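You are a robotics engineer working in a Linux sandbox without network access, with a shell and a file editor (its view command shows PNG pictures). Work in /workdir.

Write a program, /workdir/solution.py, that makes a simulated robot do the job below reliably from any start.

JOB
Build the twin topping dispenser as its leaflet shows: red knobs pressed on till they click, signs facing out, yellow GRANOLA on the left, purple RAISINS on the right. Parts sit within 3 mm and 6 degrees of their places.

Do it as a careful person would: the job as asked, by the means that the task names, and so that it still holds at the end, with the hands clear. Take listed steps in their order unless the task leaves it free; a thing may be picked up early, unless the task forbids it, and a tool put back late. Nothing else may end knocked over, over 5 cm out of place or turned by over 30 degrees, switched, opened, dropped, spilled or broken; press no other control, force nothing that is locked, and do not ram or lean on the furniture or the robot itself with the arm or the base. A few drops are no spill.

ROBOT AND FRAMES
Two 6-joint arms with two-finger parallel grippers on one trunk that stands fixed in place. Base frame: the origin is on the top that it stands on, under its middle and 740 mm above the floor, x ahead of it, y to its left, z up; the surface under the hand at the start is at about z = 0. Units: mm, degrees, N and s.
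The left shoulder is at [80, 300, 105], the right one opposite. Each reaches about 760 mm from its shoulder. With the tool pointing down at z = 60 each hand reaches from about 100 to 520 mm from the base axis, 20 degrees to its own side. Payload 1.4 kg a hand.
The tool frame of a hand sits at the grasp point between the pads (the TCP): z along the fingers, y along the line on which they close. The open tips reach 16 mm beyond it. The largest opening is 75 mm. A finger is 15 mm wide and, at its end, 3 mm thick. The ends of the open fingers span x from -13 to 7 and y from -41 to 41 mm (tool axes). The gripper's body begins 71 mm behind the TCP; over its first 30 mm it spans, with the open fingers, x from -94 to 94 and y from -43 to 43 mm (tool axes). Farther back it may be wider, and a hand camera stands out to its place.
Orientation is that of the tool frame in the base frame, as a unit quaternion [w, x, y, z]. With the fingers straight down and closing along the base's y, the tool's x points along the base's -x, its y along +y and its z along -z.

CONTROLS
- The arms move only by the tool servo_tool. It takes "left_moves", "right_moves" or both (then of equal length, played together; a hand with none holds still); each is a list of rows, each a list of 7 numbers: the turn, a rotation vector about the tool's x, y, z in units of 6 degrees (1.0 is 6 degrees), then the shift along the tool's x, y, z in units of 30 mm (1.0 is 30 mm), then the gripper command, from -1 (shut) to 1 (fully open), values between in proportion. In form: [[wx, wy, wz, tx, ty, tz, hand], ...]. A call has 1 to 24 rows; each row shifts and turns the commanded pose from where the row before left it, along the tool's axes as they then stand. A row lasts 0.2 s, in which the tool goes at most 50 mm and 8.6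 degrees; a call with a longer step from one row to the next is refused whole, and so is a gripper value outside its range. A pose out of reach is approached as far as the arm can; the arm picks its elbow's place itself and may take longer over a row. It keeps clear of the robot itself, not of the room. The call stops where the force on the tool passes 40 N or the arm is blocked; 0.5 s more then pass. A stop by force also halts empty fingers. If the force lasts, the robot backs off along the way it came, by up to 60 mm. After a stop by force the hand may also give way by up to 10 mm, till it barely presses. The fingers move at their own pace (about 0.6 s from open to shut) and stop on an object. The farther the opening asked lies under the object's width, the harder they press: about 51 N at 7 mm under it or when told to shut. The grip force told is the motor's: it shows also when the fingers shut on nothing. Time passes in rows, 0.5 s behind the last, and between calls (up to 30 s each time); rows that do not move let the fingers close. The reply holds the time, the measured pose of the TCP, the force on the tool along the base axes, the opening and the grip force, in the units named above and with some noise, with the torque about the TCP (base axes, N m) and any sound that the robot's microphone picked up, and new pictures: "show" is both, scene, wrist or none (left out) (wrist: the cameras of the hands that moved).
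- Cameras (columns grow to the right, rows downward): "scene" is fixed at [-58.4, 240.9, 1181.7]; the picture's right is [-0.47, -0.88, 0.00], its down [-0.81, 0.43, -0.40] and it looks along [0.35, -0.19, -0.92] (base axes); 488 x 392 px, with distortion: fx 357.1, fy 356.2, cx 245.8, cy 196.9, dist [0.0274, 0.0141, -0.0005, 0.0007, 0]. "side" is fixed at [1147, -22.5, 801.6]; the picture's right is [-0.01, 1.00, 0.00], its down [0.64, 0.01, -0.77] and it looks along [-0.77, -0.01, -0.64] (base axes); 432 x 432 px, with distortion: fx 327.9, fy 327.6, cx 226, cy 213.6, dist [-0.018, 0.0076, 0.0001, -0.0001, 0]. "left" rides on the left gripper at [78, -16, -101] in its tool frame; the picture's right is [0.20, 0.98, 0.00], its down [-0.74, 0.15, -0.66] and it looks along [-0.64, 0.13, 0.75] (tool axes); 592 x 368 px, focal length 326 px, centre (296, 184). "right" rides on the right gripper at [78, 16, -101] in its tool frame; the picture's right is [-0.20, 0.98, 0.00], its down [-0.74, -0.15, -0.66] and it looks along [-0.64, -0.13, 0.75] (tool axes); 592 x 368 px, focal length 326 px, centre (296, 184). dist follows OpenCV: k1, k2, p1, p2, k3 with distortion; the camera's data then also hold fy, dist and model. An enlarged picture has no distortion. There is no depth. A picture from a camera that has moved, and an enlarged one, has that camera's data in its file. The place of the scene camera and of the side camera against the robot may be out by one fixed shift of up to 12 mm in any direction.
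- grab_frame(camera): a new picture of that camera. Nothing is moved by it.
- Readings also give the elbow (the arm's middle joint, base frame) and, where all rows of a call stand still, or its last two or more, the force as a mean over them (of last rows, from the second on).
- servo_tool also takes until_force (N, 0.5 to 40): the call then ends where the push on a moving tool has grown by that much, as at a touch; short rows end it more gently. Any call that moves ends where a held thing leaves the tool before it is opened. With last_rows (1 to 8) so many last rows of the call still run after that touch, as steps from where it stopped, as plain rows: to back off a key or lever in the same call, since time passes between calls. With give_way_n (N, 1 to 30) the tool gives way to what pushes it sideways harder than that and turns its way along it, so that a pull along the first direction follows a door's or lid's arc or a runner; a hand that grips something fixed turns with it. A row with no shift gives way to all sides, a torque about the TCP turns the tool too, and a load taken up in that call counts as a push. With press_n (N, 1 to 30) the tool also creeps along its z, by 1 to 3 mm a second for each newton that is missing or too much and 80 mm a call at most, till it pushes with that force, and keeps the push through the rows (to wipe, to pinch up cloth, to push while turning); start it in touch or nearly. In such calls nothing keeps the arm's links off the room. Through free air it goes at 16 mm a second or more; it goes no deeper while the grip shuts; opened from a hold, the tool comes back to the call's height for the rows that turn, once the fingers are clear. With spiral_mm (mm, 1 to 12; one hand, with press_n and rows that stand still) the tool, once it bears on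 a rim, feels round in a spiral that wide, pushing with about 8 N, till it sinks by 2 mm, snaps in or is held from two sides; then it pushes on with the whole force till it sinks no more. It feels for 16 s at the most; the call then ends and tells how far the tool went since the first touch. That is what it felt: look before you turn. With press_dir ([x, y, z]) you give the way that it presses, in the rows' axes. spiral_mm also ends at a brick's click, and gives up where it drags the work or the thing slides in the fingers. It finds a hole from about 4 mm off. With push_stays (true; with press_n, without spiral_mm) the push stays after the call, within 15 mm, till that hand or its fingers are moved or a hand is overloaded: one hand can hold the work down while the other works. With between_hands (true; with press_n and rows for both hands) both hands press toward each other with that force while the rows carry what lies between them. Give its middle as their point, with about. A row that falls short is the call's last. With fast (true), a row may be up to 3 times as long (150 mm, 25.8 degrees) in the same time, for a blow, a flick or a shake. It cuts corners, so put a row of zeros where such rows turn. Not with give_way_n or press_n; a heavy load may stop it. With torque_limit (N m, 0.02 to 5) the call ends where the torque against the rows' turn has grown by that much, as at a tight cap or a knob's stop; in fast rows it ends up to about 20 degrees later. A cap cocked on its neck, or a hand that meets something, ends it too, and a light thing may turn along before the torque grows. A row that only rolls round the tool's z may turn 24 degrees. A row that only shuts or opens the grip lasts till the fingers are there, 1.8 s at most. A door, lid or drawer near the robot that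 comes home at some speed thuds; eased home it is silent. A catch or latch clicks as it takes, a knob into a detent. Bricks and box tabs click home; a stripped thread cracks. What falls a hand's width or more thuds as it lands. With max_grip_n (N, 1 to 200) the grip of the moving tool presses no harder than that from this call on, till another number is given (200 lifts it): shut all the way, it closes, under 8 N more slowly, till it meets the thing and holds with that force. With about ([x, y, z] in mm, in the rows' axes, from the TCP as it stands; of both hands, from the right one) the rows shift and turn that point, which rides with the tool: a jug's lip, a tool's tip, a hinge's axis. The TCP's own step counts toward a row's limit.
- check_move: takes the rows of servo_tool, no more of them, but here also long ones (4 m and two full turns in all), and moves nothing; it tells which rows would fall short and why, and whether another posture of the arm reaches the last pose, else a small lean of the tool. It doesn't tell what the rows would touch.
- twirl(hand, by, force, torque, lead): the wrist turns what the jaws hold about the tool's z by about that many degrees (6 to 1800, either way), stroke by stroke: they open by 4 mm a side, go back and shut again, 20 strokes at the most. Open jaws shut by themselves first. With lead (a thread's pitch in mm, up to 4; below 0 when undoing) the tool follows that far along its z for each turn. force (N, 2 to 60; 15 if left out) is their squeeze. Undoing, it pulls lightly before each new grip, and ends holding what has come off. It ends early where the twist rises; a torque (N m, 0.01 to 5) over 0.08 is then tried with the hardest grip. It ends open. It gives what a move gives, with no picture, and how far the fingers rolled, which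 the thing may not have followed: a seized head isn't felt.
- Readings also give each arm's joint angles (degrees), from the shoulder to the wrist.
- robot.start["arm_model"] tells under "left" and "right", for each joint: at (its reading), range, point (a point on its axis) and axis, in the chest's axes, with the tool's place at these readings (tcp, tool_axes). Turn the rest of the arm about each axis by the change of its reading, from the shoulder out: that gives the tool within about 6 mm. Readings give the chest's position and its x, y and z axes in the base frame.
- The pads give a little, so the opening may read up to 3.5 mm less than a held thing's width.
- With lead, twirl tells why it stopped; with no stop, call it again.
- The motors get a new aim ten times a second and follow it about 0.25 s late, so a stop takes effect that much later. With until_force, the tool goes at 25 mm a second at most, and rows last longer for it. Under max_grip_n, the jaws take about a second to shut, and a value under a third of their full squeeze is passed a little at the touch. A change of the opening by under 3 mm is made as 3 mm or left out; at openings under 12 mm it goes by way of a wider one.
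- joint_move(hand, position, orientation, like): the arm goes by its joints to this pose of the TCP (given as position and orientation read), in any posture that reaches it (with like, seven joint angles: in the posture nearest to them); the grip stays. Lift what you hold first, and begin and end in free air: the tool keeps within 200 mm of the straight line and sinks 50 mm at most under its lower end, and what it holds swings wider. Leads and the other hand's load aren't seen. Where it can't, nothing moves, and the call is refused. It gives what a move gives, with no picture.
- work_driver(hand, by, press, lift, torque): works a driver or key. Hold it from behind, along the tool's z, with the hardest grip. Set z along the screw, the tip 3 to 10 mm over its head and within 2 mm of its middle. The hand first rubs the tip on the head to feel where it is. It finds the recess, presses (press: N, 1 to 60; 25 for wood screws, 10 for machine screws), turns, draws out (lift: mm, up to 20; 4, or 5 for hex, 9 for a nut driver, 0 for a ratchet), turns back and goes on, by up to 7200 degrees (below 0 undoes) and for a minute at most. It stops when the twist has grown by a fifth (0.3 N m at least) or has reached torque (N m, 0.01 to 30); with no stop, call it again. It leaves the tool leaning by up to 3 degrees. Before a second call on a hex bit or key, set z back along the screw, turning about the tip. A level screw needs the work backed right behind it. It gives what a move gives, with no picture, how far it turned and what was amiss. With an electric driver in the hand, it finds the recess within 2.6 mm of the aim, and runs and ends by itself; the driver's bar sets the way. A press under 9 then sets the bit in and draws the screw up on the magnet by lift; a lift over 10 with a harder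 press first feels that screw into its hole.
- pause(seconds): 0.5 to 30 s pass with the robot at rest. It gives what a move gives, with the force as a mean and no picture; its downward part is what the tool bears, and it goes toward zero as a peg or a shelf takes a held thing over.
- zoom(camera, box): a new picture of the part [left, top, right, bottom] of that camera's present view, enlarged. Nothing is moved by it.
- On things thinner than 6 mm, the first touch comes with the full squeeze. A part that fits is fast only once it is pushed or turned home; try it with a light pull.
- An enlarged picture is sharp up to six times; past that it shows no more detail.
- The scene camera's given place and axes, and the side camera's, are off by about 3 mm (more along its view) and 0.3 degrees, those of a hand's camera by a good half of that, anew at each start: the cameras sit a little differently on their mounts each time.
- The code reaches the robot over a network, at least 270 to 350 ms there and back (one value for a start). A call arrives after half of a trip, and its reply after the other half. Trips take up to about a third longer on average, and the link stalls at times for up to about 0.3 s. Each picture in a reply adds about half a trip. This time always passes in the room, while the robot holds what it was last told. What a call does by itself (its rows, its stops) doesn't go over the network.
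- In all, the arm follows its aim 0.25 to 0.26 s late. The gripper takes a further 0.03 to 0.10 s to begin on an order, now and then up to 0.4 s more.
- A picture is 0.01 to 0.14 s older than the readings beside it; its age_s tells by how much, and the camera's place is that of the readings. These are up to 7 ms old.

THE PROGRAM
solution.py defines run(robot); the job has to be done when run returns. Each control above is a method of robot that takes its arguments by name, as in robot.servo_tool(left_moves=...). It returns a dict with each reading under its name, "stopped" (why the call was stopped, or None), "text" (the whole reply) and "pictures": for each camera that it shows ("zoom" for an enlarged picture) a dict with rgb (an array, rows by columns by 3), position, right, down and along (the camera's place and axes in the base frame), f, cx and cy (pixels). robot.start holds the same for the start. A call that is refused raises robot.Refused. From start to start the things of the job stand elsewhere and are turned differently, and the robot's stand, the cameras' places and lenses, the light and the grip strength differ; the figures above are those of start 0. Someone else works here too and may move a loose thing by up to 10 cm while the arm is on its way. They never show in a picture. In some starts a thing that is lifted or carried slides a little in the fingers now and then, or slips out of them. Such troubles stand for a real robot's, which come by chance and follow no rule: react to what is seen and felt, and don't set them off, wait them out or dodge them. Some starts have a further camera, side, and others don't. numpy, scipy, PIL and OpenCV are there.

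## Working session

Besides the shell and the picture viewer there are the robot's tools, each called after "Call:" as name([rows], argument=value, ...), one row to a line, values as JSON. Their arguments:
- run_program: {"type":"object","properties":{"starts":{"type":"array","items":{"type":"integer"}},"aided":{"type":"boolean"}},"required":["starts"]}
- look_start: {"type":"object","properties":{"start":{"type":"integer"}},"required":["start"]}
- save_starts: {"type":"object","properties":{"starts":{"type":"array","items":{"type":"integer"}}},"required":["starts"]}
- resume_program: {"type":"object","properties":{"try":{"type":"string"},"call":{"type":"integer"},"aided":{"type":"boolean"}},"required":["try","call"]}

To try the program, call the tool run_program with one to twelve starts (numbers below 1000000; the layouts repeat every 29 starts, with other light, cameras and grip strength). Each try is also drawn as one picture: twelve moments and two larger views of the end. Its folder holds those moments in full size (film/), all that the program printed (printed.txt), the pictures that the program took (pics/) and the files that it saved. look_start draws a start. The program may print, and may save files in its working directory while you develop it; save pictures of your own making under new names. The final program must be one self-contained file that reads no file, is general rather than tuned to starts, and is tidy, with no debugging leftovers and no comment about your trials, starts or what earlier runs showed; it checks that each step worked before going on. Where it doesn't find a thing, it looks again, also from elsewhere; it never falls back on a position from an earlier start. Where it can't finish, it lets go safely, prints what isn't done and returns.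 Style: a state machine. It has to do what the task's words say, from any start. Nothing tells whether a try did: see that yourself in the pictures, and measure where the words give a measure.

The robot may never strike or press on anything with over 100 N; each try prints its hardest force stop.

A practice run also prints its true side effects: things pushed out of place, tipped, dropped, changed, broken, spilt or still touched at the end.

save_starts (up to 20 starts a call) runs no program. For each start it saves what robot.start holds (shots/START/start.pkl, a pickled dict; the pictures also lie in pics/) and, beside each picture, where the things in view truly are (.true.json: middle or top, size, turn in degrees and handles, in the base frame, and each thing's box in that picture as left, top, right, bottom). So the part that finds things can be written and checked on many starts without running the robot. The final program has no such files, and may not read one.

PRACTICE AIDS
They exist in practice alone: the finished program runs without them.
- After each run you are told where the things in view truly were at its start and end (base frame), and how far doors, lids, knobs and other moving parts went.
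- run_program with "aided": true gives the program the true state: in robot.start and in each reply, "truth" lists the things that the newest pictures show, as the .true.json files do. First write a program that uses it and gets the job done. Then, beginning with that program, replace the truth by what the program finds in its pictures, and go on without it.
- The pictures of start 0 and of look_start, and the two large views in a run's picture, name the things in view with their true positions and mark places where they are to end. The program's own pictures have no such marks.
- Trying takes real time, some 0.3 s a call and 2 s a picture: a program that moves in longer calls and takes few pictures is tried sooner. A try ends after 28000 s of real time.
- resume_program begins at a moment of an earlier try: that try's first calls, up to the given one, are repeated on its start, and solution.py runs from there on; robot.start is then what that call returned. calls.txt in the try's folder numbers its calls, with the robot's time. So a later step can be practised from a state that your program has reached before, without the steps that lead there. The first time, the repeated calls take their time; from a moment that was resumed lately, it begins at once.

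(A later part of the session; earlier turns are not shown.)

```bash
cd /workdir; cat src/d_vision.py src/e_arm.py
```

```text
# ---------------------------------------------------------------- poses and how well they are known


class Node:
    """A frame that rides on a parent. The basis spans the ways in which its pose may be wrong."""

    def __init__(self, local, parent=None, shape=None, basis=np.eye(6)):
        self.local, self.parent, self.shape, self.basis = local.copy(), parent, shape, basis

    @property
    def pose(self):
        return self.local if self.parent is None else self.parent.pose @ self.local

    @pose.setter
    def pose(self, T):
        self.local = T.copy() if self.parent is None else inv(self.parent.pose) @ T

    def chain(self):
        return [self] if self.parent is None else self.parent.chain() + [self]


class Belief:
    """The joint covariance of all nodes whose pose is in doubt."""

    def __init__(self):
        self.slots, self.covariance = {}, np.zeros((0, 0))

    def doubt(self, node, spread, keep=0.0, about=None):
        """Keep a share of the node's doubt and add more, given in its own frame or in the frame about."""
        added = np.diag(np.square(spread))
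        if about is not None:
            T = inv(node.pose) @ about
            change = np.kron(np.eye(2), T[:3, :3])
            change[3:, :3] = cross(T[:3, 3], np.radians(T[:3, :3].T)).T
            added = change @ added @ change.T
        if node not in self.slots:
            self.slots[node] = len(self.covariance) + np.arange(len(added))
            self.covariance = np.pad(self.covariance, (0, len(added)))
        own = self.slots[node]
        self.covariance[own] *= keep
        self.covariance[:, own] *= keep
        self.covariance[np.ix_(own, own)] += added


# ---------------------------------------------------------------- pictures

HUES = {"green": (118, 22), "yellow": (78, 12), "orange": (52, 13), "red": (27, 13), "purple": (-58, 25)}
TABLE_CORE = np.mgrid[60:540:12, -540:540:12, 0:1].reshape(3, -1).T


def camera_pose(picture):
    return axes_pose(picture["position"], picture["right"], picture["down"], picture["along"])


def ramp(x, low, high):
    return np.clip((x - low) / (high - low), 0, 1)


class View:
    """An undistorted picture, the node of its camera, and balls (x, y, z, r) that block its sight."""

    def __init__(self, picture, camera, balls=np.zeros((0, 4))):
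        self.f, self.centre = picture["f"], np.array([picture["cx"], picture["cy"]]) - 0.5
        self.rgb, self.camera, self.cache = np.ascontiguousarray(picture["rgb"]), camera, {}
        self.size = np.array(self.rgb.shape[1::-1])
        self.sight = np.full(self.rgb.shape[:2], 9999, np.uint16)
        pixels, depth = self.project(balls[:, :3])
        for k in np.argsort(-depth):
            if depth[k] > 1.5 * balls[k, 3] and np.abs(pixels[k]).max() < 1e4:
                radius = int(1.1 * self.f * balls[k, 3] / depth[k]) + 2
                cv2.circle(self.sight, tuple(pixels[k].astype(int).tolist()), radius, int(depth[k]), -1)
        u, v = self.project(TABLE_CORE[self.shows(TABLE_CORE)])[0].astype(int).T
        self.grey = np.percentile(self.rgb[v, u] if len(u) > 50 else self.rgb[::5, ::5].reshape(-1, 3), 60, axis=0) + 1

    def project(self, points):
        c = apply(inv(self.camera.pose), points)
        return self.centre + self.f * c[..., :2] / np.maximum(c[..., 2:], 1.0), c[..., 2]

    def shows(self, points):
        """Which points lie in the picture and clear of the balls."""
        pixels, depth = self.project(points)
        inside = np.all((pixels > 3) & (pixels < self.size - 4), axis=-1) & (depth > 15)
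        u, v = np.where(inside[..., None], pixels, 0).astype(int).T
        return inside & (depth < self.sight[v, u])

    def levels(self):
        """The picture in units in which equal contrasts are about equally large."""
        if "levels" not in self.cache:
            self.cache["levels"] = cv2.GaussianBlur(100 * np.log(self.rgb.astype(np.float32) + 40), (0, 0), 0.6)
        return self.cache["levels"]

    def grain(self):
        """The slope across an edge that noise alone makes."""
        if "grain" not in self.cache:
            strips = cv2.blur(self.levels(), (1, 7))[::7]
            slope = np.sqrt(((strips[:, 2:] - strips[:, :-2]) ** 2).mean(2)) / 2
            self.cache["grain"] = max(float(np.percentile(slope, 35)), 0.1)
        return self.cache["grain"]

    def edge_maps(self, blur):
        """For eight edge directions, how clearly such an edge lies at each pixel, in hundredths."""
        if blur not in self.cache:
            a = b = 0
            for channel in cv2.split(self.levels()):
                channel = cv2.GaussianBlur(channel, (0, 0), 0.9)
                gx, gy = cv2.Sobel(channel, -1, 1, 0, scale=0.072), cv2.Sobel(channel, -1, 0, 1, scale=0.072)
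                a, b = a + gx * gx - gy * gy, b + 2 * gx * gy
            strength = np.hypot(a, b) + 1e-6
            noise = max(float(np.median(strength[::4, ::4])), 0.01)
            level = 100 * strength / (strength + 14 * noise + 0.5 * cv2.blur(strength, (7, 7)))
            maps = np.zeros((8,) + level.shape, np.int8)
            for k, (c, s) in enumerate(turns(Z, 8)[:, :2, 0].tolist()):
                m = cv2.dilate(level * (np.maximum(a * c + b * s, 0) / strength) ** 2, np.ones((blur, blur), np.uint8))
                m = cv2.GaussianBlur(m, (0, 0), 0.5 * blur)
                maps[k] = m - 0.6 * cv2.blur(m, (10 * blur + 1, 10 * blur + 1))
            self.cache[blur] = maps
        return self.cache[blur]

    def likeness(self, colours, tint):
        """How much colours look like a tint, from 0 to 1, beside the grey of the table."""
        r, g, b = np.moveaxis(colours.astype(np.float32) / self.grey.astype(np.float32), -1, 0)
        u, v = (r - g) / (r + g + b + 0.25), (0.5 * (r + g) - b) / (r + g + b + 0.25)
        chroma, bright = np.hypot(u, v), (r + g + b) / 3
        if tint in HUES:
            hue, width = HUES[tint]
            return ramp(chroma, 0.04, 0.11) * np.exp(-0.5 * (wrap(np.degrees(np.arctan2(v, u)) - hue) / width) ** 2)
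        if tint == "clear":
            return ramp(-u - v, 0, 0.04) * ramp(bright, 0.5, 0.75) * ramp(chroma, 0.16, 0.1)
        return ramp(chroma, 0.12, 0.06) * (ramp(bright, 0.95, 0.7) if tint == "dark" else ramp(bright, 0.9, 1.2))

    def tint_of(self, node, others):
        """How much the node's place in the picture has the node's colour."""
        points = apply(node.pose, node.shape.inner)
        points = points[unhidden(self, points, [o for o in others if o is not node])]
        u, v = self.project(points)[0].round().astype(int).T
        return float(self.likeness(self.rgb[v, u], node.shape.tint).sum() / max(len(u), 4))


def unhidden(view, points, nodes):
    """Indices of the points that the view shows and that none of the nodes hides."""
    index, eye = np.flatnonzero(view.shows(points)), view.camera.pose[:3, 3]
    for node in nodes:
        if len(index):
            U = inv(node.pose)
            index = index[~node.shape.hides(apply(U, eye), apply(U, points[index]))]
    return index


def facing_edges(view, node, gap):
    """Indices of the node's edge points that face the view, about gap pixels apart."""
    shape = node.shape
    rays = shape.points - apply(inv(node.pose), view.camera.pose[:3, 3])
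    distance = np.linalg.norm(rays, axis=1)
    index = np.flatnonzero(shape.rank < EDGE_STEP * view.f / (distance * gap))
    rays = rays[index] / distance[index, None]
    face1, face2 = (rays * shape.n1[index]).sum(1), (rays * shape.n2[index]).sum(1)
    crease = (np.minimum(face1, face2) < 0) | shape.clear[index] | shape.hollow[index]
    across = np.linalg.norm(cross(rays, shape.run[index]), axis=1)
    dense = shape.rank[index] < EDGE_STEP * view.f * across / (distance[index] * gap)
    return index[np.where(shape.smooth[index], face1 * face2 < 0, crease) & dense & (across > 0.35)]


def visible_edges(view, node, others, gap):
    index = facing_edges(view, node, gap)
    points = apply(node.pose, node.shape.points[index] + 0.3 * node.shape.out[index])
    return index[unhidden(view, points, [node] + [o for o in others if o is not node])]


def edge_geometry(view, node, index):
    """World points, their pixels, the edges' normals in the picture and the pixels' rate per mm."""
    T, C = node.pose, view.camera.pose
    points = apply(T, node.shape.points[index])
    c = (points - C[:3, 3]) @ C[:3, :3]
    c[:, 2] = np.maximum(c[:, 2], 1.0)
    ray = c[:, :2] / c[:, 2:]
    run = node.shape.run[index] @ T[:3, :3].T @ C[:3, :3]
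    tangent = unit(run[:, :2] - ray * run[:, 2:])
    normal = np.c_[-tangent[:, 1], tangent[:, 0]]
    rate = np.c_[normal, -(normal * ray).sum(1)] * (view.f / c[:, 2:])
    return points, view.centre + view.f * ray, normal, rate @ C[:3, :3].T


def direction_bins(normal):
    return np.round(np.arctan2(normal[:, 1], normal[:, 0]) * 8 / np.pi).astype(int) % 8


def edge_peaks(view, pixels, normal, reach):
    """The three clearest edges across each model edge: their offsets and how sure they are."""
    steps = np.arange(-reach - 2, reach + 3, dtype=np.float32)
    taps = np.array([-3, -1.5, 0, 1.5, 3], np.float32)
    n = normal.astype(np.float32)[:, None, None, :]
    grid = pixels.astype(np.float32)[:, None, None, :] + n * steps[:, None, None] \
        + n[..., ::-1] * np.float32([1, -1]) * taps[:, None]
    image = cv2.remap(view.levels(), grid.reshape(len(pixels), -1, 2), None, cv2.INTER_LINEAR,
                      borderMode=cv2.BORDER_REPLICATE)
    profile = image.reshape(len(pixels), len(steps), len(taps), 3).mean(2)
    slope = np.sqrt(((profile[:, 2:] - profile[:, :-2]) ** 2).mean(2)) / 2
    before, here, after = slope[:, :-2], slope[:, 1:-1], slope[:, 2:]
    height = np.where((here > before) & (here >= after), here, 0)
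    best = np.argsort(-height, axis=1)[:, :3]
    before, here, after, height = (np.take_along_axis(a, best, 1) for a in (before, here, after, height))
    offset = steps[2:-2][best] + np.clip(0.5 * (after - before) / np.maximum(2 * here - before - after, 1e-6), -1, 1)
    sure = height ** 2 / (height ** 2 + (4.5 * view.grain()) ** 2 + (0.25 * height[:, :1]) ** 2)
    return offset, sure ** 2


# ---------------------------------------------------------------- fitting shapes to pictures


class Fit:
    """Moves all doubtful nodes within their doubt till the things' edges meet those in the views."""

    def __init__(self, belief, views, things, hiders):
        self.belief, self.views, self.things, self.hiders = belief, views, things, hiders
        chains = [n for end in things + [v.camera for v in views] for n in end.chain()]
        self.free = [n for n in dict.fromkeys(chains) if n in belief.slots]
        self.slots = np.concatenate([belief.slots[n] for n in self.free])
        ends = np.cumsum([n.basis.shape[1] for n in self.free])
        self.columns = {n: slice(end - n.basis.shape[1], end) for n, end in zip(self.free, ends)}
        self.origin = [n.local for n in self.free]
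        self.covariance = belief.covariance[np.ix_(self.slots, self.slots)]
        self.prior = self.hessian = np.linalg.inv(self.covariance)
        self.error, self.rough = np.zeros(len(self.slots)), self.covariance
        self.support, self.seen = {}, {}

    def move_to(self, error):
        self.error = error
        for node, origin in zip(self.free, self.origin):
            node.local = origin @ untwist(node.basis @ error[self.columns[node]])

    def jacobian(self, view, node, points, rate):
        motion = np.zeros((6, len(self.slots)))
        for sign, end in ((1, node), (-1, view.camera)):
            T = np.eye(4)
            for link in end.chain():
                T = T @ link.local
                if link in self.columns:
                    spin, slide = np.radians(T[:3, :3] @ link.basis[:3]), T[:3, :3] @ link.basis[3:]
                    motion[:, self.columns[link]] += sign * np.vstack([spin, slide + cross(T[:3, 3], spin.T).T])
        return np.hstack([cross(points, rate), rate]) @ motion

    def template(self, view, pairs):
        parts = [edge_geometry(view, node, index) for node, index in pairs]
        rows = [self.jacobian(view, node, part[0], part[3]) for (node, _), part in zip(pairs, parts)]
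        return np.concatenate([p[1] for p in parts]), np.concatenate([p[2] for p in parts]), np.concatenate(rows)

    def align(self, view, things):
        """Find the things roughly, by sliding their edges over the view in likely attitudes."""
        pairs = [(t, visible_edges(view, t, self.hiders, 8)) for t in things]
        total = sum(len(index) for _, index in pairs)
        if total < 12:
            return
        pairs = [(t, index[::1 + total // 130]) for t, index in pairs]
        pixels, normal, J = self.template(view, pairs)
        sliding = np.linalg.solve(normal.T @ normal + 0.01 * np.eye(2), normal.T @ J)
        bending = J - normal @ sliding
        slide_spread = sliding @ self.rough @ sliding.T + 4 * np.eye(2)
        gain = self.rough @ sliding.T @ np.linalg.inv(slide_spread)
        root = np.linalg.cholesky(self.rough - gain @ sliding @ self.rough + 1e-9 * np.eye(len(J.T)))
        _, sizes, modes = np.linalg.svd(bending @ root / np.sqrt(len(J)), full_matrices=False)
        reach = int(min(3 * np.sqrt(np.linalg.eigvalsh(slide_spread)[-1]), 120))
        if reach < 9 and sizes[0] < 2:
            return
        counts = np.minimum((sizes[:3] / 1.6).astype(int), (4, 2, 1))
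        steps = np.arange(-reach, reach + 1, 2)
        shifts = np.stack(np.meshgrid(steps, steps), -1)
        unlikely = 0.004 * (shifts @ np.linalg.inv(slide_spread) * shifts).sum(-1)
        maps = np.pad(view.edge_maps(3), ((0, 0), (reach, reach), (reach, reach)))
        start, best = self.error, (-np.inf, self.error)
        for amounts in itertools.product(*(np.arange(-c, c + 1) * 2.4 / (c + 0.5) for c in counts)):
            error = start + root @ modes[:3].T @ amounts
            self.move_to(error)
            pixels = np.concatenate([view.project(apply(t.pose, t.shape.points[index]))[0] for t, index in pairs])
            pixels = np.clip(pixels.round().astype(int), 0, view.size - 1)
            score = np.zeros(unlikely.shape, np.int16)
            for (u, v), k in zip(pixels.tolist(), direction_bins(normal).tolist()):
                score += maps[k, v:v + 2 * reach + 1:2, u:u + 2 * reach + 1:2]
            score = score / (100 * len(pixels)) - unlikely - 0.004 * np.square(amounts).sum()
            if score.max() > best[0]:
                best = score.max(), error + gain @ shifts.reshape(-1, 2)[score.argmax()]
        self.move_to(best[1])
        self.rough = np.linalg.inv(np.linalg.inv(self.rough) + J.T @ J / len(J))

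    def refine(self, reaches=(8, 4, 3)):
        """Sets, for each thing, how many of its edge points are seen and what share of them is met."""
        pairs, met = [], np.zeros(0)
        for stage, reach in enumerate(reaches):
            if stage == 0 or reaches[stage - 1] > 4:
                pairs = [(v, t, visible_edges(v, t, self.hiders, 7)) for v in self.views for t in self.things]
                pairs = [pair for pair in pairs if len(pair[2]) > 2]
            if not pairs:
                break
            parts = []
            for view, thing, index in pairs:
                points, pixels, normal, rate = edge_geometry(view, thing, index)
                slack = np.hypot(0.45, 0.12 * np.linalg.norm(rate, axis=1))
                crowd = np.full(len(index), 1 / (2 + len(index) / 40))
                parts.append((self.jacobian(view, thing, points, rate), *edge_peaks(view, pixels, normal, reach),
                              slack, crowd))
            J, offset, sure, slack, crowd = (np.concatenate(c) for c in zip(*parts))
            step = np.zeros(len(self.error))
            for width in np.geomspace(0.5 * reach, 0.12 * reach, 6):
                spread = np.hypot(width, slack)
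                like = sure * np.exp(-0.5 * ((offset - (J @ step)[:, None]) / spread[:, None]) ** 2)
                share = like / (0.12 + like.sum(1, keepdims=True))
                weight = share.sum(1) * crowd / spread ** 2
                aim = (share * offset).sum(1) / np.maximum(share.sum(1), 1e-9)
                self.hessian = self.prior + J.T @ (J * weight[:, None])
                step = np.linalg.solve(self.hessian, J.T @ (weight * aim) - self.prior @ self.error)
            self.move_to(self.error + step)
            met = (sure * np.exp(-0.5 * ((offset - (J @ step)[:, None]) / (slack[:, None] + 0.35)) ** 2)).max(1)
        owners = np.array([self.things.index(t) for _, t, index in pairs for _ in index], int)
        for k, thing in enumerate(self.things):
            self.seen[thing] = int((owners == k).sum())
            self.support[thing] = float(met[owners == k].sum() / max(self.seen[thing], 1)) if pairs else 0.0
        return self

    def evidence(self, thing):
        """How many more of the thing's edge points are met than would be by chance."""
        return self.seen[thing] * (self.support[thing] - 0.22)

    def undo(self):
        self.move_to(np.zeros(len(self.error)))

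    def accept(self):
        """Hand what was learnt on to all other nodes in the belief."""
        belief = self.belief
        gain = belief.covariance[:, self.slots] @ self.prior
        change = gain @ self.error
        covariance = belief.covariance - gain @ (self.covariance - np.linalg.inv(self.hessian)) @ gain.T
        belief.covariance = (covariance + covariance.T) / 2
        for node, slots in belief.slots.items():
            if node not in self.columns:
                node.local = node.local @ untwist(node.basis @ change[slots])


# ---------------------------------------------------------------- the arms

LOW = np.array([-148.0, -88.0, 22.0, -89.0, -84.0, -119.0])
HIGH = np.array([148.0, 118.0, 175.0, 89.0, 84.0, 119.0])
LINKS = np.array([[0, 0, 0], [20, 0, 0], [0, 0, 264], [245, 0, 60], [74, 0, 0], [0, 0, 0]], float)
JOINT_AXES = (2, 1, 1, 1, 2, 0)
TOOL = shift(166.3, 0, -44) @ turn(Y, 90)
WIDEST, NARROWEST = 75.0, 14.0
BASE_DOUBT = (0.5, 0.6, 0.1, 10, 6, 2.5)
JOINT_DOUBT = (0.8, 0.6, 0.6, 2.8, 2.3, 3.5)
MOUNT_DOUBT = (0.2, 0.2, 0.2, 1.2, 1.2, 1.2)
FRICTION = np.array([0.13, 0.24, 0.3, 0.3, 0.18, 0.16])
WOBBLE = np.array([0.25, 0.25, 0.25, 1.0, 1.0, 1.0])


def link_steps(q):
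    """Each link's pose in the link before it, for joint angles of any leading shape."""
    a = np.radians(np.asarray(q, float) - (0, 0, 90, 0, 0, 0))
    step = np.zeros(a.shape + (4, 4))
    step[..., :3, 3], step[..., 3, 3] = LINKS, 1
    for k, axis in enumerate(JOINT_AXES):
        i, j = (axis + 1) % 3, (axis + 2) % 3
        step[..., k, axis, axis] = 1
        step[..., k, i, i] = step[..., k, j, j] = np.cos(a[..., k])
        step[..., k, j, i], step[..., k, i, j] = np.sin(a[..., k]), -np.sin(a[..., k])
    return step


def frames(base, q, tool=TOOL):
    """Poses of the six links and the tool."""
    chain = list(itertools.accumulate(np.moveaxis(link_steps(q), -3, 0), np.matmul, initial=base))[1:]
    return np.stack(chain + [chain[-1] @ tool], -3)


def inverse(T):
    """Joint angles for tool poses seen from the shoulder; NaN where the arm is too short."""
    x, y, z = T[..., :3, 0], T[..., :3, 1], T[..., :3, 2]
    wrist = T[..., :3, 3] - TOOL[0, 3] * z + TOOL[2, 3] * x
    heading = np.arctan2(wrist[..., 1], wrist[..., 0])
    c, s = np.cos(heading), np.sin(heading)
    swing = np.arcsin(np.clip(c * z[..., 1] - s * z[..., 0], -1, 1))
    pitch = np.arctan2(-z[..., 2], c * z[..., 0] + s * z[..., 1])
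    pitch = np.where(pitch < -np.pi / 2, pitch + 2 * np.pi, pitch)
    up = np.stack([np.sin(pitch) * c, np.sin(pitch) * s, np.cos(pitch)], -1)
    roll = np.arctan2((y * up).sum(-1), -(x * up).sum(-1))
    u = np.hypot(wrist[..., 0], wrist[..., 1]) - LINKS[1, 0] - LINKS[4, 0] * np.cos(pitch)
    v = wrist[..., 2] + LINKS[4, 0] * np.sin(pitch)
    upper, fore, span = LINKS[2, 2], norm(LINKS[3]), np.hypot(u, v)
    cosine = (upper ** 2 + span ** 2 - fore ** 2) / (2 * upper * span)
    lean = np.arctan2(u, v) - np.arccos(np.where(np.abs(cosine) <= 1, cosine, np.nan))
    slope = np.arctan2(upper * np.cos(lean) - v, u - upper * np.sin(lean)) + np.arctan2(LINKS[3, 2], LINKS[3, 0])
    return np.degrees(np.stack([heading, lean, slope - lean + np.pi / 2, pitch - slope, swing, roll], -1))


def leeway(q):
    """Degrees to the nearest joint limit or to a wrist over the first axis; negative if out of reach."""
    lean, slope, pitch = np.moveaxis(np.radians(np.cumsum(q[..., 1:4], -1) - (0, 90, 90)), -1, 0)
    out = LINKS[1, 0] + LINKS[2, 2] * np.sin(lean) + LINKS[3, 0] * np.cos(slope) + LINKS[3, 2] * np.sin(slope) \
        + LINKS[4, 0] * np.cos(pitch)
    return np.nan_to_num(np.minimum(np.minimum(q - LOW, HIGH - q).min(-1), (out - 90) / 4), nan=-99.0)


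def row_of_balls(first, last, radius, count):
    return np.c_[np.linspace(first, last, count), np.full(count, radius)]


def finger_balls():
    """Balls (x, y, z, r) that fill the finger on the side of +y when the gripper is shut."""
    rows = ((14, -8, 2, 3), (9, -14, 2.5, 3), (3, -22, 3.3, 3), (-4, -30, 4.2, 3), (-12, -37, 5.3, 3),
            (-22, -45, 6.6, 3), (-34, -57, 8.3, 4), (-48, -76, 10, 4), (-63, -97, 12, 5))
    return np.vstack([row_of_balls((x + r, r, z), (7 - r, r, z), r, count) for z, x, r, count in rows])


def body_balls(camera):
    rails = [row_of_balls((-85, y, -75), (-4, y, -75), 17, 4) for y in (-29, 0, 29)]
    head = camera + (5, 0, -7)
    return np.vstack(rails + [row_of_balls((-44, 0, -105), (-44, 0, -165), 35, 3), [(-82, 0, -98, 20), (*head, 21)],
                              row_of_balls((-8, 5, -117), head - (22, 0, 0), 9, 5)])


FINGER_BALLS = finger_balls()
LINK_BALLS = {1: row_of_balls((0, 0, 0), (0, 0, 264), (50, 44, 40, 39, 40, 45, 50), 7),
              2: row_of_balls((35, 0, 55), (245, 0, 60), (48, 43, 39, 39, 43, 46), 6),
              3: np.vstack([row_of_balls((74, 0, 35), (74, 0, 72), 44, 2), [(30, 0, 45, 48)]])}
LINK_COUNT = sum(len(balls) for balls in LINK_BALLS.values())
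MAST = np.vstack([[(0, 0, 10, 58)], row_of_balls((0, 0, 60), (-119, 4, 658), 36, 14), [(-119, 4, 700, 90)]])
PLATES = np.vstack([row_of_balls((60, y - 80, -18), (60, y + 80, -18), 48, 5) for y in (300, -300)])
COLUMNS = np.vstack([row_of_balls((60, y, 40), (60, y, 90), 52, 2) for y in (300, -300)])
FURNITURE = np.vstack([MAST, PLATES, COLUMNS])
KEEP_OUT = np.vstack([MAST, PLATES + (0, 0, 0, 4), COLUMNS + (0, 0, 0, 14)])


class Arm:
    """One arm: what it reads, what it was last told, and where its hand truly is."""

    def __init__(self, name, belief, start, finger):
        self.name, self.belief = name, belief
        self.shoulder = shift(60, 300 * SIDE[name], 105)
        self.base = parent = Node(self.shoulder)
        belief.doubt(self.base, BASE_DOUBT)
        self.links, self.joints = [], []
        for axis, spread in zip(JOINT_AXES, JOINT_DOUBT):
            self.links.append(Node(np.eye(4), parent))
            parent = Node(np.eye(4), self.links[-1], basis=np.eye(6)[:, [axis]])
            self.joints.append(parent)
            belief.doubt(parent, [spread])
        self.hand = Node(TOOL, parent)
        belief.doubt(self.hand, WOBBLE)
        reading = quaternion_pose(start[name + "_position"], start[name + "_orientation"])
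        camera = camera_pose(start["pictures"][name])
        self.picture_bias = camera[:3, 3] - apply(reading, (78, -16 * SIDE[name], -101))
        self.mount = inv(reading) @ moved(camera, -self.picture_bias)
        self.camera = Node(self.mount, self.hand)
        belief.doubt(self.camera, MOUNT_DOUBT)
        self.fingers = [Node(mirror(1, side), self.hand, finger) for side in (1, -1)]
        self.body = body_balls(self.mount[:3, 3])
        self.q, self.load, self.opening, self.trail, self.jolted = np.zeros(6), None, WIDEST, [], False
        self.read(start)
        self.rest()

    def rest(self):
        """Take it that the robot's command for this arm is where the arm is."""
        self.aim, self.goal, self.trim, self.heading = self.reading, self.q, np.zeros(6), np.zeros(6)

    def commands(self, path):
        """Poses that lead the hand through joint readings: friction makes each joint trail in the way it last went."""
        leads = []
        for step in np.diff([self.q, *path], axis=0):
            self.heading = np.clip(self.heading + step / (0.25 * FRICTION), -1, 1)
            leads.append(FRICTION * self.heading)
        poses = moved(self.reading_at(path + leads), self.trim[3:])
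        poses[:, :3, :3] = turn(self.trim[:3])[:3, :3] @ poses[:, :3, :3]
        return poses

    def read(self, reply):
        self.gap, self.force = reply[self.name + "_finger_gap"], np.array(reply[self.name + "_wrist_force"])
        self.stand_at(quaternion_pose(reply[self.name + "_position"], reply[self.name + "_orientation"]))
        for finger, side in zip(self.fingers, (1, -1)):
            finger.local = shift(0, side * self.gap / 2, 0) @ mirror(1, side)

    def read_picture(self, picture):
        self.stand_at(moved(camera_pose(picture), -self.picture_bias) @ inv(self.mount))

    def stand_at(self, reading):
        """Take a new reading of the tool; what the joints' offsets don't explain fades with the way gone."""
        q = inverse(inv(self.shoulder) @ reading)
        q = self.q if np.isnan(q).any() else q
        keep = np.exp(-0.005 - norm(q - self.q) / 40)
        self.q, self.reading = q, reading
        self.hand.local = blend(TOOL, self.hand.local, keep)
        self.belief.doubt(self.hand, WOBBLE * np.sqrt(1 - keep ** 2), keep)
        for link, step in zip(self.links, link_steps(q)):
            link.local = step

    def lag(self):
        """The turn and shift, along the base axes, that the hand still lacks to its goal."""
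        goal = self.reading_at(self.goal)
        return np.r_[rotvec(goal @ inv(self.reading)), goal[:3, 3] - self.reading[:3, 3]]

    def stray(self):
        """How far the load, or else the fingers, are from where the goal has them."""
        points = FINGER_BALLS[:15, :3] if self.load is None else apply(self.load.local, self.load.shape.skin)
        return float(np.linalg.norm(apply(self.reading_at(self.goal), points) - apply(self.reading, points), axis=1).mean())

    def offsets(self):
        return np.array([rotvec(joint.local)[axis] for joint, axis in zip(self.joints, JOINT_AXES)])

    def solve(self, T):
        """The joint readings at which the hand truly has these poses."""
        return inverse(inv(self.base.pose) @ T @ inv(self.hand.local) @ TOOL) - self.offsets()

    def frames(self, q):
        return frames(self.base.pose, q + self.offsets(), self.hand.local)

    def reading_at(self, q):
        return frames(self.shoulder, q)[..., 6, :, :]

    def hand_balls(self, gap):
        """Balls (x, y, z, r) of the hand in its own frame, for openings of any leading shape."""
        finger = FINGER_BALLS + np.multiply.outer(np.asarray(gap) / 2, (0, 1, 0, 0))[..., None, :]
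        body = np.broadcast_to(self.body, finger.shape[:-2] + self.body.shape)
        return np.concatenate([finger, finger * (1, -1, 1, 1), body], -2)

    def balls(self, q, gap):
        """Balls of the hand and then of the links, in the base frame."""
        F = self.frames(q)
        parts = [(6, self.hand_balls(gap)), *LINK_BALLS.items()]
        return np.concatenate([carry(F[..., k, :, :], balls) for k, balls in parts], -2)


def carry(T, balls):
    centres = balls[..., :3] @ np.swapaxes(T[..., :3, :3], -1, -2) + T[..., None, :3, 3]
    return np.concatenate([centres, np.broadcast_to(balls[..., 3:], centres.shape[:-1] + (1,))], -1)
```

```bash
cd /workdir; cat src/f_rig.py src/g_kinds.py
```

```text
# ---------------------------------------------------------------- talking to the robot

TRAVEL, CREEP = 38.0, 9.0
TRIM_LIMIT = np.array([5, 5, 5, 18, 18, 22])


class Setback(Exception):
    """A step didn't work out; the text says why."""


def resample(corners, count):
    """Points at even steps of the index along a chain of corners."""
    corners = np.asarray(corners, float)
    return np.column_stack([np.interp(count, np.arange(len(corners)), column) for column in corners.T])


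def paced(arm, corners, pace):
    """Joint readings, one for each row, that follow the corners at up to pace mm a row and ease in and out."""
    index = np.linspace(0, len(corners) - 1, 24 * len(corners) - 23)
    q = resample(corners, index)
    T = arm.reading_at(q)
    way = np.linalg.norm(np.diff(T[:, :3, 3], axis=0), axis=1)
    angle = np.degrees(np.linalg.norm(np.diff(T[:, :3, :3], axis=0), axis=(1, 2))) / np.sqrt(2)
    effort = np.max([way, 5.0 * angle, 4.0 * np.abs(np.diff(q, axis=0)).max(1)], axis=0) / pace
    effort = np.cumsum(np.r_[0, effort + 1e-6])
    for count in itertools.count(1):
        steps = np.minimum(np.minimum(np.arange(count) + 1, count - np.arange(count)) / 2.5, 1)
        if steps.sum() >= effort[-1]:
            return resample(corners, np.interp(np.cumsum(steps) / steps.sum() * effort[-1], effort, index))


def shadowed(eye, points, balls):
    """Which points have one of the balls between them and the eye."""
    rays = points - eye
    ahead = np.clip((balls[:, :3] - eye) @ rays.T / (rays ** 2).sum(1), 0, 1)
    return (np.linalg.norm(eye + ahead[..., None] * rays - balls[:, None, :3], axis=2) < balls[:, 3:]).any(0)


def split_long_steps(starts, poses):
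    """Each arm's poses, with more put in where a step is longer than a row may be, and the index of each."""
    index, filled = [], {arm: [] for arm in poses}
    for k in range(len(next(iter(poses.values())))):
        steps = {arm: (p[k - 1] if k else starts[arm], p[k]) for arm, p in poses.items()}
        count = int(max(np.max(np.divide(apart(*step), (48, 8.3))) for step in steps.values())) + 1
        index += [k] * count
        for arm, step in steps.items():
            filled[arm] += [blend(*step, (n + 1) / count) for n in range(count)]
    return filled, index


def rows_through(arm, poses):
    steps = [twist(inv(a) @ b) for a, b in itertools.pairwise([arm.aim, *poses])]
    return [[*(s[:3] / 6).tolist(), *(s[3:] / 30).tolist(), 2 * arm.opening / WIDEST - 1] for s in steps]


class Rig:
    """Both arms and all cameras."""

    def __init__(self, robot):
        self.robot, self.belief = robot, Belief()
        finger = finger_shape()
        self.arms = {name: Arm(name, self.belief, robot.start, finger) for name in SIDE}
        self.cameras = {name: arm.camera for name, arm in self.arms.items()}
        self.lenses = {name: (p["f"], np.array([p["cx"], p["cy"]]), np.array(p["rgb"].shape[1::-1]))
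                       for name, p in robot.start["pictures"].items()}
        self.fixed = [name for name in self.lenses if name not in SIDE]
        for name in self.fixed:
            self.cameras[name] = Node(camera_pose(robot.start["pictures"][name]))
            self.belief.doubt(self.cameras[name], (0.3, 0.3, 0.3, 8, 8, 9))

    def call(self, control, **arguments):
        try:
            reply = getattr(self.robot, control)(**arguments)
        except self.robot.Refused as refusal:
            raise Setback(f"{control} was refused: {refusal}")
        for name, arm in self.arms.items():
            if name + "_position" in reply:
                arm.read(reply)
        return reply

    def play(self, paths, **options):
        """Send each arm through its joint readings, one a row. Gives the last reply."""
        count = max(len(path) for path in paths.values())
        paths = {arm: np.asarray(path)[np.minimum(np.arange(count), len(path) - 1)] for arm, path in paths.items()}
        poses, index = split_long_steps({arm: arm.aim for arm in paths}, {arm: arm.commands(q) for arm, q in paths.items()})
        for first in range(0, len(index), 24):
            part = slice(first, first + 24)
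            reply = self.call("servo_tool", **{arm.name + "_moves": rows_through(arm, poses[arm][part]) for arm in paths}, **options)
            for arm, q in paths.items():
                arm.aim, arm.goal = poses[arm][part][-1], q[index[part][-1]]
                arm.trail = [*arm.trail, *q[index[part]]][-60:]
            if reply["stopped"] or "out of reach" in reply["text"]:
                for arm in paths:
                    arm.rest()
                    arm.jolted = True
                raise Setback(f"the move stopped: {reply['stopped'] or 'out of reach'}")
        return reply

    def allows(self, arm, postures):
        """Whether the robot would let the arm go through these postures without meeting its own body."""
        way = resample([arm.goal, lifted(arm.goal, VIA_POSTURES[0], 1), lifted(postures[0], VIA_POSTURES[0], 1), postures[0]],
                       np.linspace(0, 3, 25 - len(postures))[1:])
        rows = rows_through(arm, arm.reading_at(np.vstack([way, postures])))
        text = self.call("check_move", **{arm.name + "_moves": rows})["text"]
        short = re.search(r"fall short: row ([\d, ]+).*body", text)
        return not short or max(map(int, short[1].split(","))) <= len(way)

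    def move(self, routes, pace=TRAVEL, slack=14.0, **options):
        """Take each arm from where it is through the corners of its route, to within slack mm."""
        reply = self.play({arm: paced(arm, [arm.goal, *route], pace) for arm, route in routes.items()}, **options)
        for arm in routes:
            if norm(arm.lag()[3:]) > slack:
                arm.jolted = True
                raise Setback(f"the {arm.name} arm is held back")
        return reply

    def line(self, arm, T, pace=CREEP, **options):
        """Take the hand straight to a pose."""
        start = arm.frames(arm.goal)[6]
        way, angle = apart(start, T)
        q = arm.solve(np.array([blend(start, T, s) for s in np.linspace(0, 1, int(way / 10 + angle / 3) + 2)[1:]]))
        if leeway(q).min() < -1:
            raise Setback(f"the {arm.name} arm doesn't reach")
        return self.move({arm: q}, pace, **options)

    def settle(self, arm, within, tries=3):
        """Trim the command till the hand is within so many mm of its goal."""
        for _ in range(tries):
            if arm.stray() < within:
                break
            arm.trim = np.clip(arm.trim + 0.55 * arm.lag(), -TRIM_LIMIT, TRIM_LIMIT)
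            self.play({arm: [arm.goal]})

    def grip(self, arm, opening, **options):
        arm.opening = float(np.clip(opening, 0, WIDEST))
        return self.play({arm: [arm.goal]}, **options)

    def blockers(self, camera):
        """Balls of the robot that stand in a camera's way; its own fingers are modelled as shapes."""
        return np.vstack([FURNITURE] + [arm.balls(arm.q, arm.gap) for arm in self.arms.values() if arm.name != camera])

    def pixels(self, camera, points):
        f, centre, _ = self.lenses[camera]
        c = apply(inv(self.cameras[camera].pose), points)
        return centre + f * c[..., :2] / np.maximum(c[..., 2:], 1.0)

    def sees(self, camera, points):
        """The share of the points that lie in a camera's picture and clear of the robot."""
        pixels, eye = self.pixels(camera, points), self.cameras[camera].pose[:3, 3]
        inside = np.all((pixels > 0) & (pixels < self.lenses[camera][2]), axis=1)
        return float((inside & ~shadowed(eye, points, self.blockers(camera))).mean())

    def picture(self, camera, box=None):
        if box is None:
            picture = self.call("grab_frame", camera=camera)["pictures"][camera]
        else:
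            picture = self.call("zoom", camera=camera, box=[int(b) for b in box])["pictures"]["zoom"]
        if camera in self.arms:
            self.arms[camera].read_picture(picture)
        return picture

    def view(self, camera, points=None):
        """A view of all that a hand's camera sees, or one enlarged on the points; None if they are out of sight."""
        box = None
        if points is not None:
            size = self.lenses[camera][2]
            pixels = np.clip(self.pixels(camera, points), 0, size)
            if np.ptp(pixels, axis=0).min() < 6:
                return None
            span = size * np.clip(((np.ptp(pixels, axis=0) + 8) / size).max(), 1 / 6, 0.98)
            corner = np.clip((pixels.min(0) + pixels.max(0) - span) / 2, 0, size - span)
            box = (*corner, *(corner + span))
        return View(self.picture(camera, box), self.cameras[camera], self.blockers(camera))

    def panorama(self, camera, points, detail):
        """One view, with detail pixels to the mm, pieced together from enlargements that cover the points."""
        f, centre, size = self.lenses[camera]
        scale = max(detail * self.cameras[camera].pose[2, 3] / f, 1.1)
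        pixels = self.pixels(camera, points)
        pixels = pixels[np.all((pixels > 0) & (pixels < size), axis=1)]
        low, high, span = pixels.min(0), pixels.max(0), size / scale
        counts = np.ceil((high - low) / (0.94 * span)).astype(int)
        rgb = np.zeros((*(scale * (high - low)).astype(int)[::-1], 3), np.uint8)
        filled = np.zeros(rgb.shape[:2], bool)
        for tile in sorted(itertools.product(*map(range, counts)), key=lambda tile: norm(tile - (counts - 1) / 2)):
            middle = low + (np.array(tile) + 0.5) * (high - low) / counts
            if np.all(np.abs(pixels - middle) < span / 2, axis=1).any():
                corner = np.clip(middle - span / 2, 0, size - span)
                part = self.picture(camera, (*corner, *(corner + span)))
                k = scale * f / part["f"]
                offset = scale * (centre - low) - 0.5 - k * (np.array([part["cx"], part["cy"]]) - 0.5)
                piece = cv2.warpAffine(part["rgb"], np.c_[k * np.eye(2), offset], rgb.shape[1::-1], None, cv2.INTER_LINEAR)
                own = cv2.erode(np.uint8(piece.any(2)), np.ones((5, 5))) > 0
                both = own & filled
                gain = np.median((rgb[both] + 1.0) / (piece[both] + 1.0), axis=0) if both.sum() > 200 else 1.0
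                rgb[own], filled = np.clip(piece[own] * gain, 0, 255), filled | own
        rgb[~filled] = np.median(rgb[filled][::9], axis=0)
        cx, cy = scale * (centre - low)
        return View({"rgb": rgb, "f": scale * f, "cx": cx, "cy": cy}, self.cameras[camera], self.blockers(camera))


# ---------------------------------------------------------------- how each kind of part is held and put in

PAD = np.array([-2.0, 0.0, 8.0])


def pinch(point, axis, width, cost=0.0, depth=PAD[2]):
    """Holds (tool pose in the part, width, cost) that close along an axis on a point, from all around that axis."""
    axis = unit(axis)
    first = unit(cross(axis, X if abs(axis[2]) > 0.9 else Z))
    frame = axes_pose(point, first, axis, cross(first, axis))
    return [(frame @ flip @ lean @ shift(-PAD[0], 0, -depth), width, cost) for flip in turns(Z, 2) for lean in turns(Y, 40)]


def pushes(point, lowest):
    """Holds in which the fingertips, a little apart, stand before a point to push it along y."""
    finger = FINGER_BALLS + (0, NARROWEST / 2, 0, 0)
    holds = []
    for lean, side, roll in itertools.product(range(0, 61, 15), range(-40, 41, 20), turns(Z, 8)):
        tool = turn(X, 180 + lean) @ turn(Y, side) @ roll
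        x, y, z, r = carry(tool, np.vstack([finger, finger * (1, -1, 1, 1)])).T
        rise = lowest - (z - r).min()
        first = np.argmax(np.where(z + rise - r < 2 * point[2] - lowest, y + r, -np.inf))
        holds.append((moved(tool, (point[0] - x[first], point[1] - 1 - y[first] - r[first], rise)), 0.0, 0.0))
    return holds


def downward(heights, drops=(0,)):
    """Ways straight down, one for each height at which the part may be let go."""
    return [[(0, 0, h) for h in (*heights, drop)] for drop in drops]


SIGNS = ("granola", "raisins")
HALF_TURN = turn(Z, 180)
LOOKALIKES = {"stand": [HALF_TURN], "pan": [HALF_TURN], "housing": [turn(Z, 90)], "wheel": [HALF_TURN],
              "hopper": list(turns(Z, 4)[1:]), "leaflet": [shift(105, 0, 0), shift(-105, 0, 0)]}

PLAY = {"pan": (2.2, 7, 4), "chute": (1.5, 1.5, 5), "housing": (2, 2, 4), "wheel": (1.8, 1.4, 4), "knob": (1.3, 4, 1.3),
        "hopper": (2, 2, 4), "granola": (1.7, 1.1, 4), "raisins": (1.7, 1.1, 4), "cover": (2.4, 2.4, 4)}
SPINS = {"chute": Z, "knob": Z, "wheel": Y}


class Kind:
    """Each way lists offsets from the seat: those where the part is lined up, one just inside the base part,
    and the one where it is let go."""

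    def __init__(self, name, shape, symmetry=None, holds=(), seat=None, base=None, ways=(), rests=(), grip=200):
        self.name, self.shape, self.seat, self.base, self.grip = name, shape, seat, base, grip
        self.symmetry = np.eye(4)[None] if symmetry is None else symmetry
        self.looks = [np.eye(4)] + LOOKALIKES.get(name, [])
        self.misfits = [shift(d * (-Y if name == "pan" else Z)) for d in (0, 4, 9)]
        self.ways = np.array(ways, float)
        self.rests = [moved(R, -Z * apply(R, shape.hull)[:, 2].min()) for R in (np.eye(4), *rests)]
        self.perches = self.rests
        self.delivered = moved(self.rests[0], 4 * Z * (name in SIGNS))
        twins = {min(map(tuple, (self.symmetry @ hold[0] + 1e-4).round(1).reshape(-1, 16))): hold for hold in holds}
        self.holds = list(twins.values())
        self.play, self.spin = np.array(PLAY.get(name, (1, 1, 1))), SPINS.get(name, np.zeros(3))
        self.lead = shape.skin[shape.skin[:, 2] < 26]

    def period(self, rest):
        """The turn on the table after which the thing looks the same again."""
        return 360 / np.isclose((rest @ self.symmetry @ inv(rest))[:, 2, 2], 1).sum()

    def twin(self, pose, like):
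        """Of the poses that look the same as this one, the one nearest to like."""
        twins = pose @ self.symmetry
        best = twins[np.argmax((twins[:, :3, :3] * like[:3, :3]).sum((1, 2)))]
        return best @ turn(self.spin * rotvec(inv(best) @ like))


def make_kinds():
    quarters = turns(Z, 4)[:, :3, :3]
    pan = pinch((0, -65.5, 16), X, 27.2, 0, 10) + pinch((0, 53.2, 13), Y, 2.4, 1, 10) \
        + [h for x in (-38.8, 38.8) for y in (0, -37) for h in pinch((x, y, 14), X, 2.4, 1 - y / 37, 10)] \
        + [h for x in (-24, 24) for h in pinch((x, -53.2, 13), Y, 2.4, 2, 10)]
    housing = pinch((0, 0, 28), X, 58) + pinch((0, 0, 22), Y, 58, 1) + pinch((27.5, 0, 33), X, 3, 4) \
        + [h for x in (-15, 15) for h in pinch((x, 27.5, 34), Y, 3, 6, 10)]
    wheel = pinch((0, 0, 17), X, 24.6) + pinch((0, 0, 19), Y, 44, 0.5, 10) + pinch((0, -41, 0), X, 10, 1.5)
    hopper = [h for R in quarters for y in (-27, 0, 27) for h in pinch(R @ (46.75, y, 94), R @ X, 2.5, abs(y) / 15)]
    sign = pinch((0, 0, 33), Y, 4, 0.5, 11) + pinch((0, 0, 32), X, 50, 0, 11)
    cover = [h for a in range(0, 90, 18) for h in pinch((0, 0, 23), turn(Z, a)[:3, 0], 23.4, 0, 9)]
    signs = [Kind(name, sign_shape(tint), None, sign, shift(0, -51, 187.4), "hopper", downward((50, 31.5, 23), (15, 18, 21)))
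             for name, tint in zip(SIGNS, ("yellow", "purple"))]
    under_shelf = [[(x, y, z), (0, short, z), (0, short, 10), (0, short, drop), (0, end, drop)]
                   for x, y in ((0, -87), (-120, -25), (120, -25)) for z in (18, 40)
                   for short, end, drop in ((-8, 2, 0.5), (-20, -17, 2.5))]
    kinds = [
        Kind("stand", stand_shape()), Kind("rack", rack_shape(), turns(Z, 2)), Kind("leaflet", leaflet_shape()),
        Kind("pan", pan_shape(), None, pan, shift(0, -18.7, 9), None, under_shelf),
        Kind("chute", chute_shape(), turns(Z, 24), pinch((0, 0, 33), X, 57), shift(0, 0, 57.4), None,
             downward((62, 31, 23), (0, 8, 12, 16))),
        Kind("housing", housing_shape(), turns(Z, 2), housing, shift(0, 0, 95.4), None, downward((32, 16, 6), (0, 3))),
        Kind("wheel", wheel_shape(), turns(Y, 6), wheel, shift(0, 0, 127.6), "housing", downward((44, 19.5, 7), (0, 3))),
        Kind("knob", knob_shape(), turns(Z, 24), pinch((0, 0, 22), X, 40.8) + pinch((0, 0, 22), X, 40.8, 0.5, 12),
             shift(0, -32, 127.6) @ ALONG_Y, "wheel", [[(0, -y, 0) for y in (38, 24, 15, 0)]], [turn(X, 61)]),
        Kind("hopper", hopper_shape(), None, hopper, shift(0, 0, 123.4), "housing", downward((38, 15.5, 5))),
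        *signs,
        Kind("cover", cover_shape(), turns(Z, 4), cover, shift(0, 0, 222.4), "hopper", downward((24, 10, 3), (0, 2)))]
    return {kind.name: kind for kind in kinds}


STOCK = {"leaflet": 1, "stand": 1, "pan": 2, "wheel": 2, "knob": 2, "granola": 1, "raisins": 1, "rack": 1, "housing": 2,
         "cover": 2, "chute": 2, "hopper": 2}
STEPS = (("pan", "pan"), ("chute", "chute"), ("housing", "housing"), ("wheel", "wheel"), ("knob", "knob"),
         ("hopper", "hopper"), SIGNS, ("cover", "cover"))


class Thing(Node):
    """A thing that lies on the table, rides in a hand, or sits at a station of the stand."""

    def __init__(self, kind, pose):
        super().__init__(pose, shape=kind.shape)
        self.kind, self.station, self.relays = kind, None, 0

    def ride_on(self, parent, pose):
        self.parent = parent
        self.pose = pose

    @property
    def carried(self):
        return self.parent is not None and not isinstance(self.parent, Thing)

    @property
    def middle(self):
        return apply(self.pose, self.shape.middle)
```

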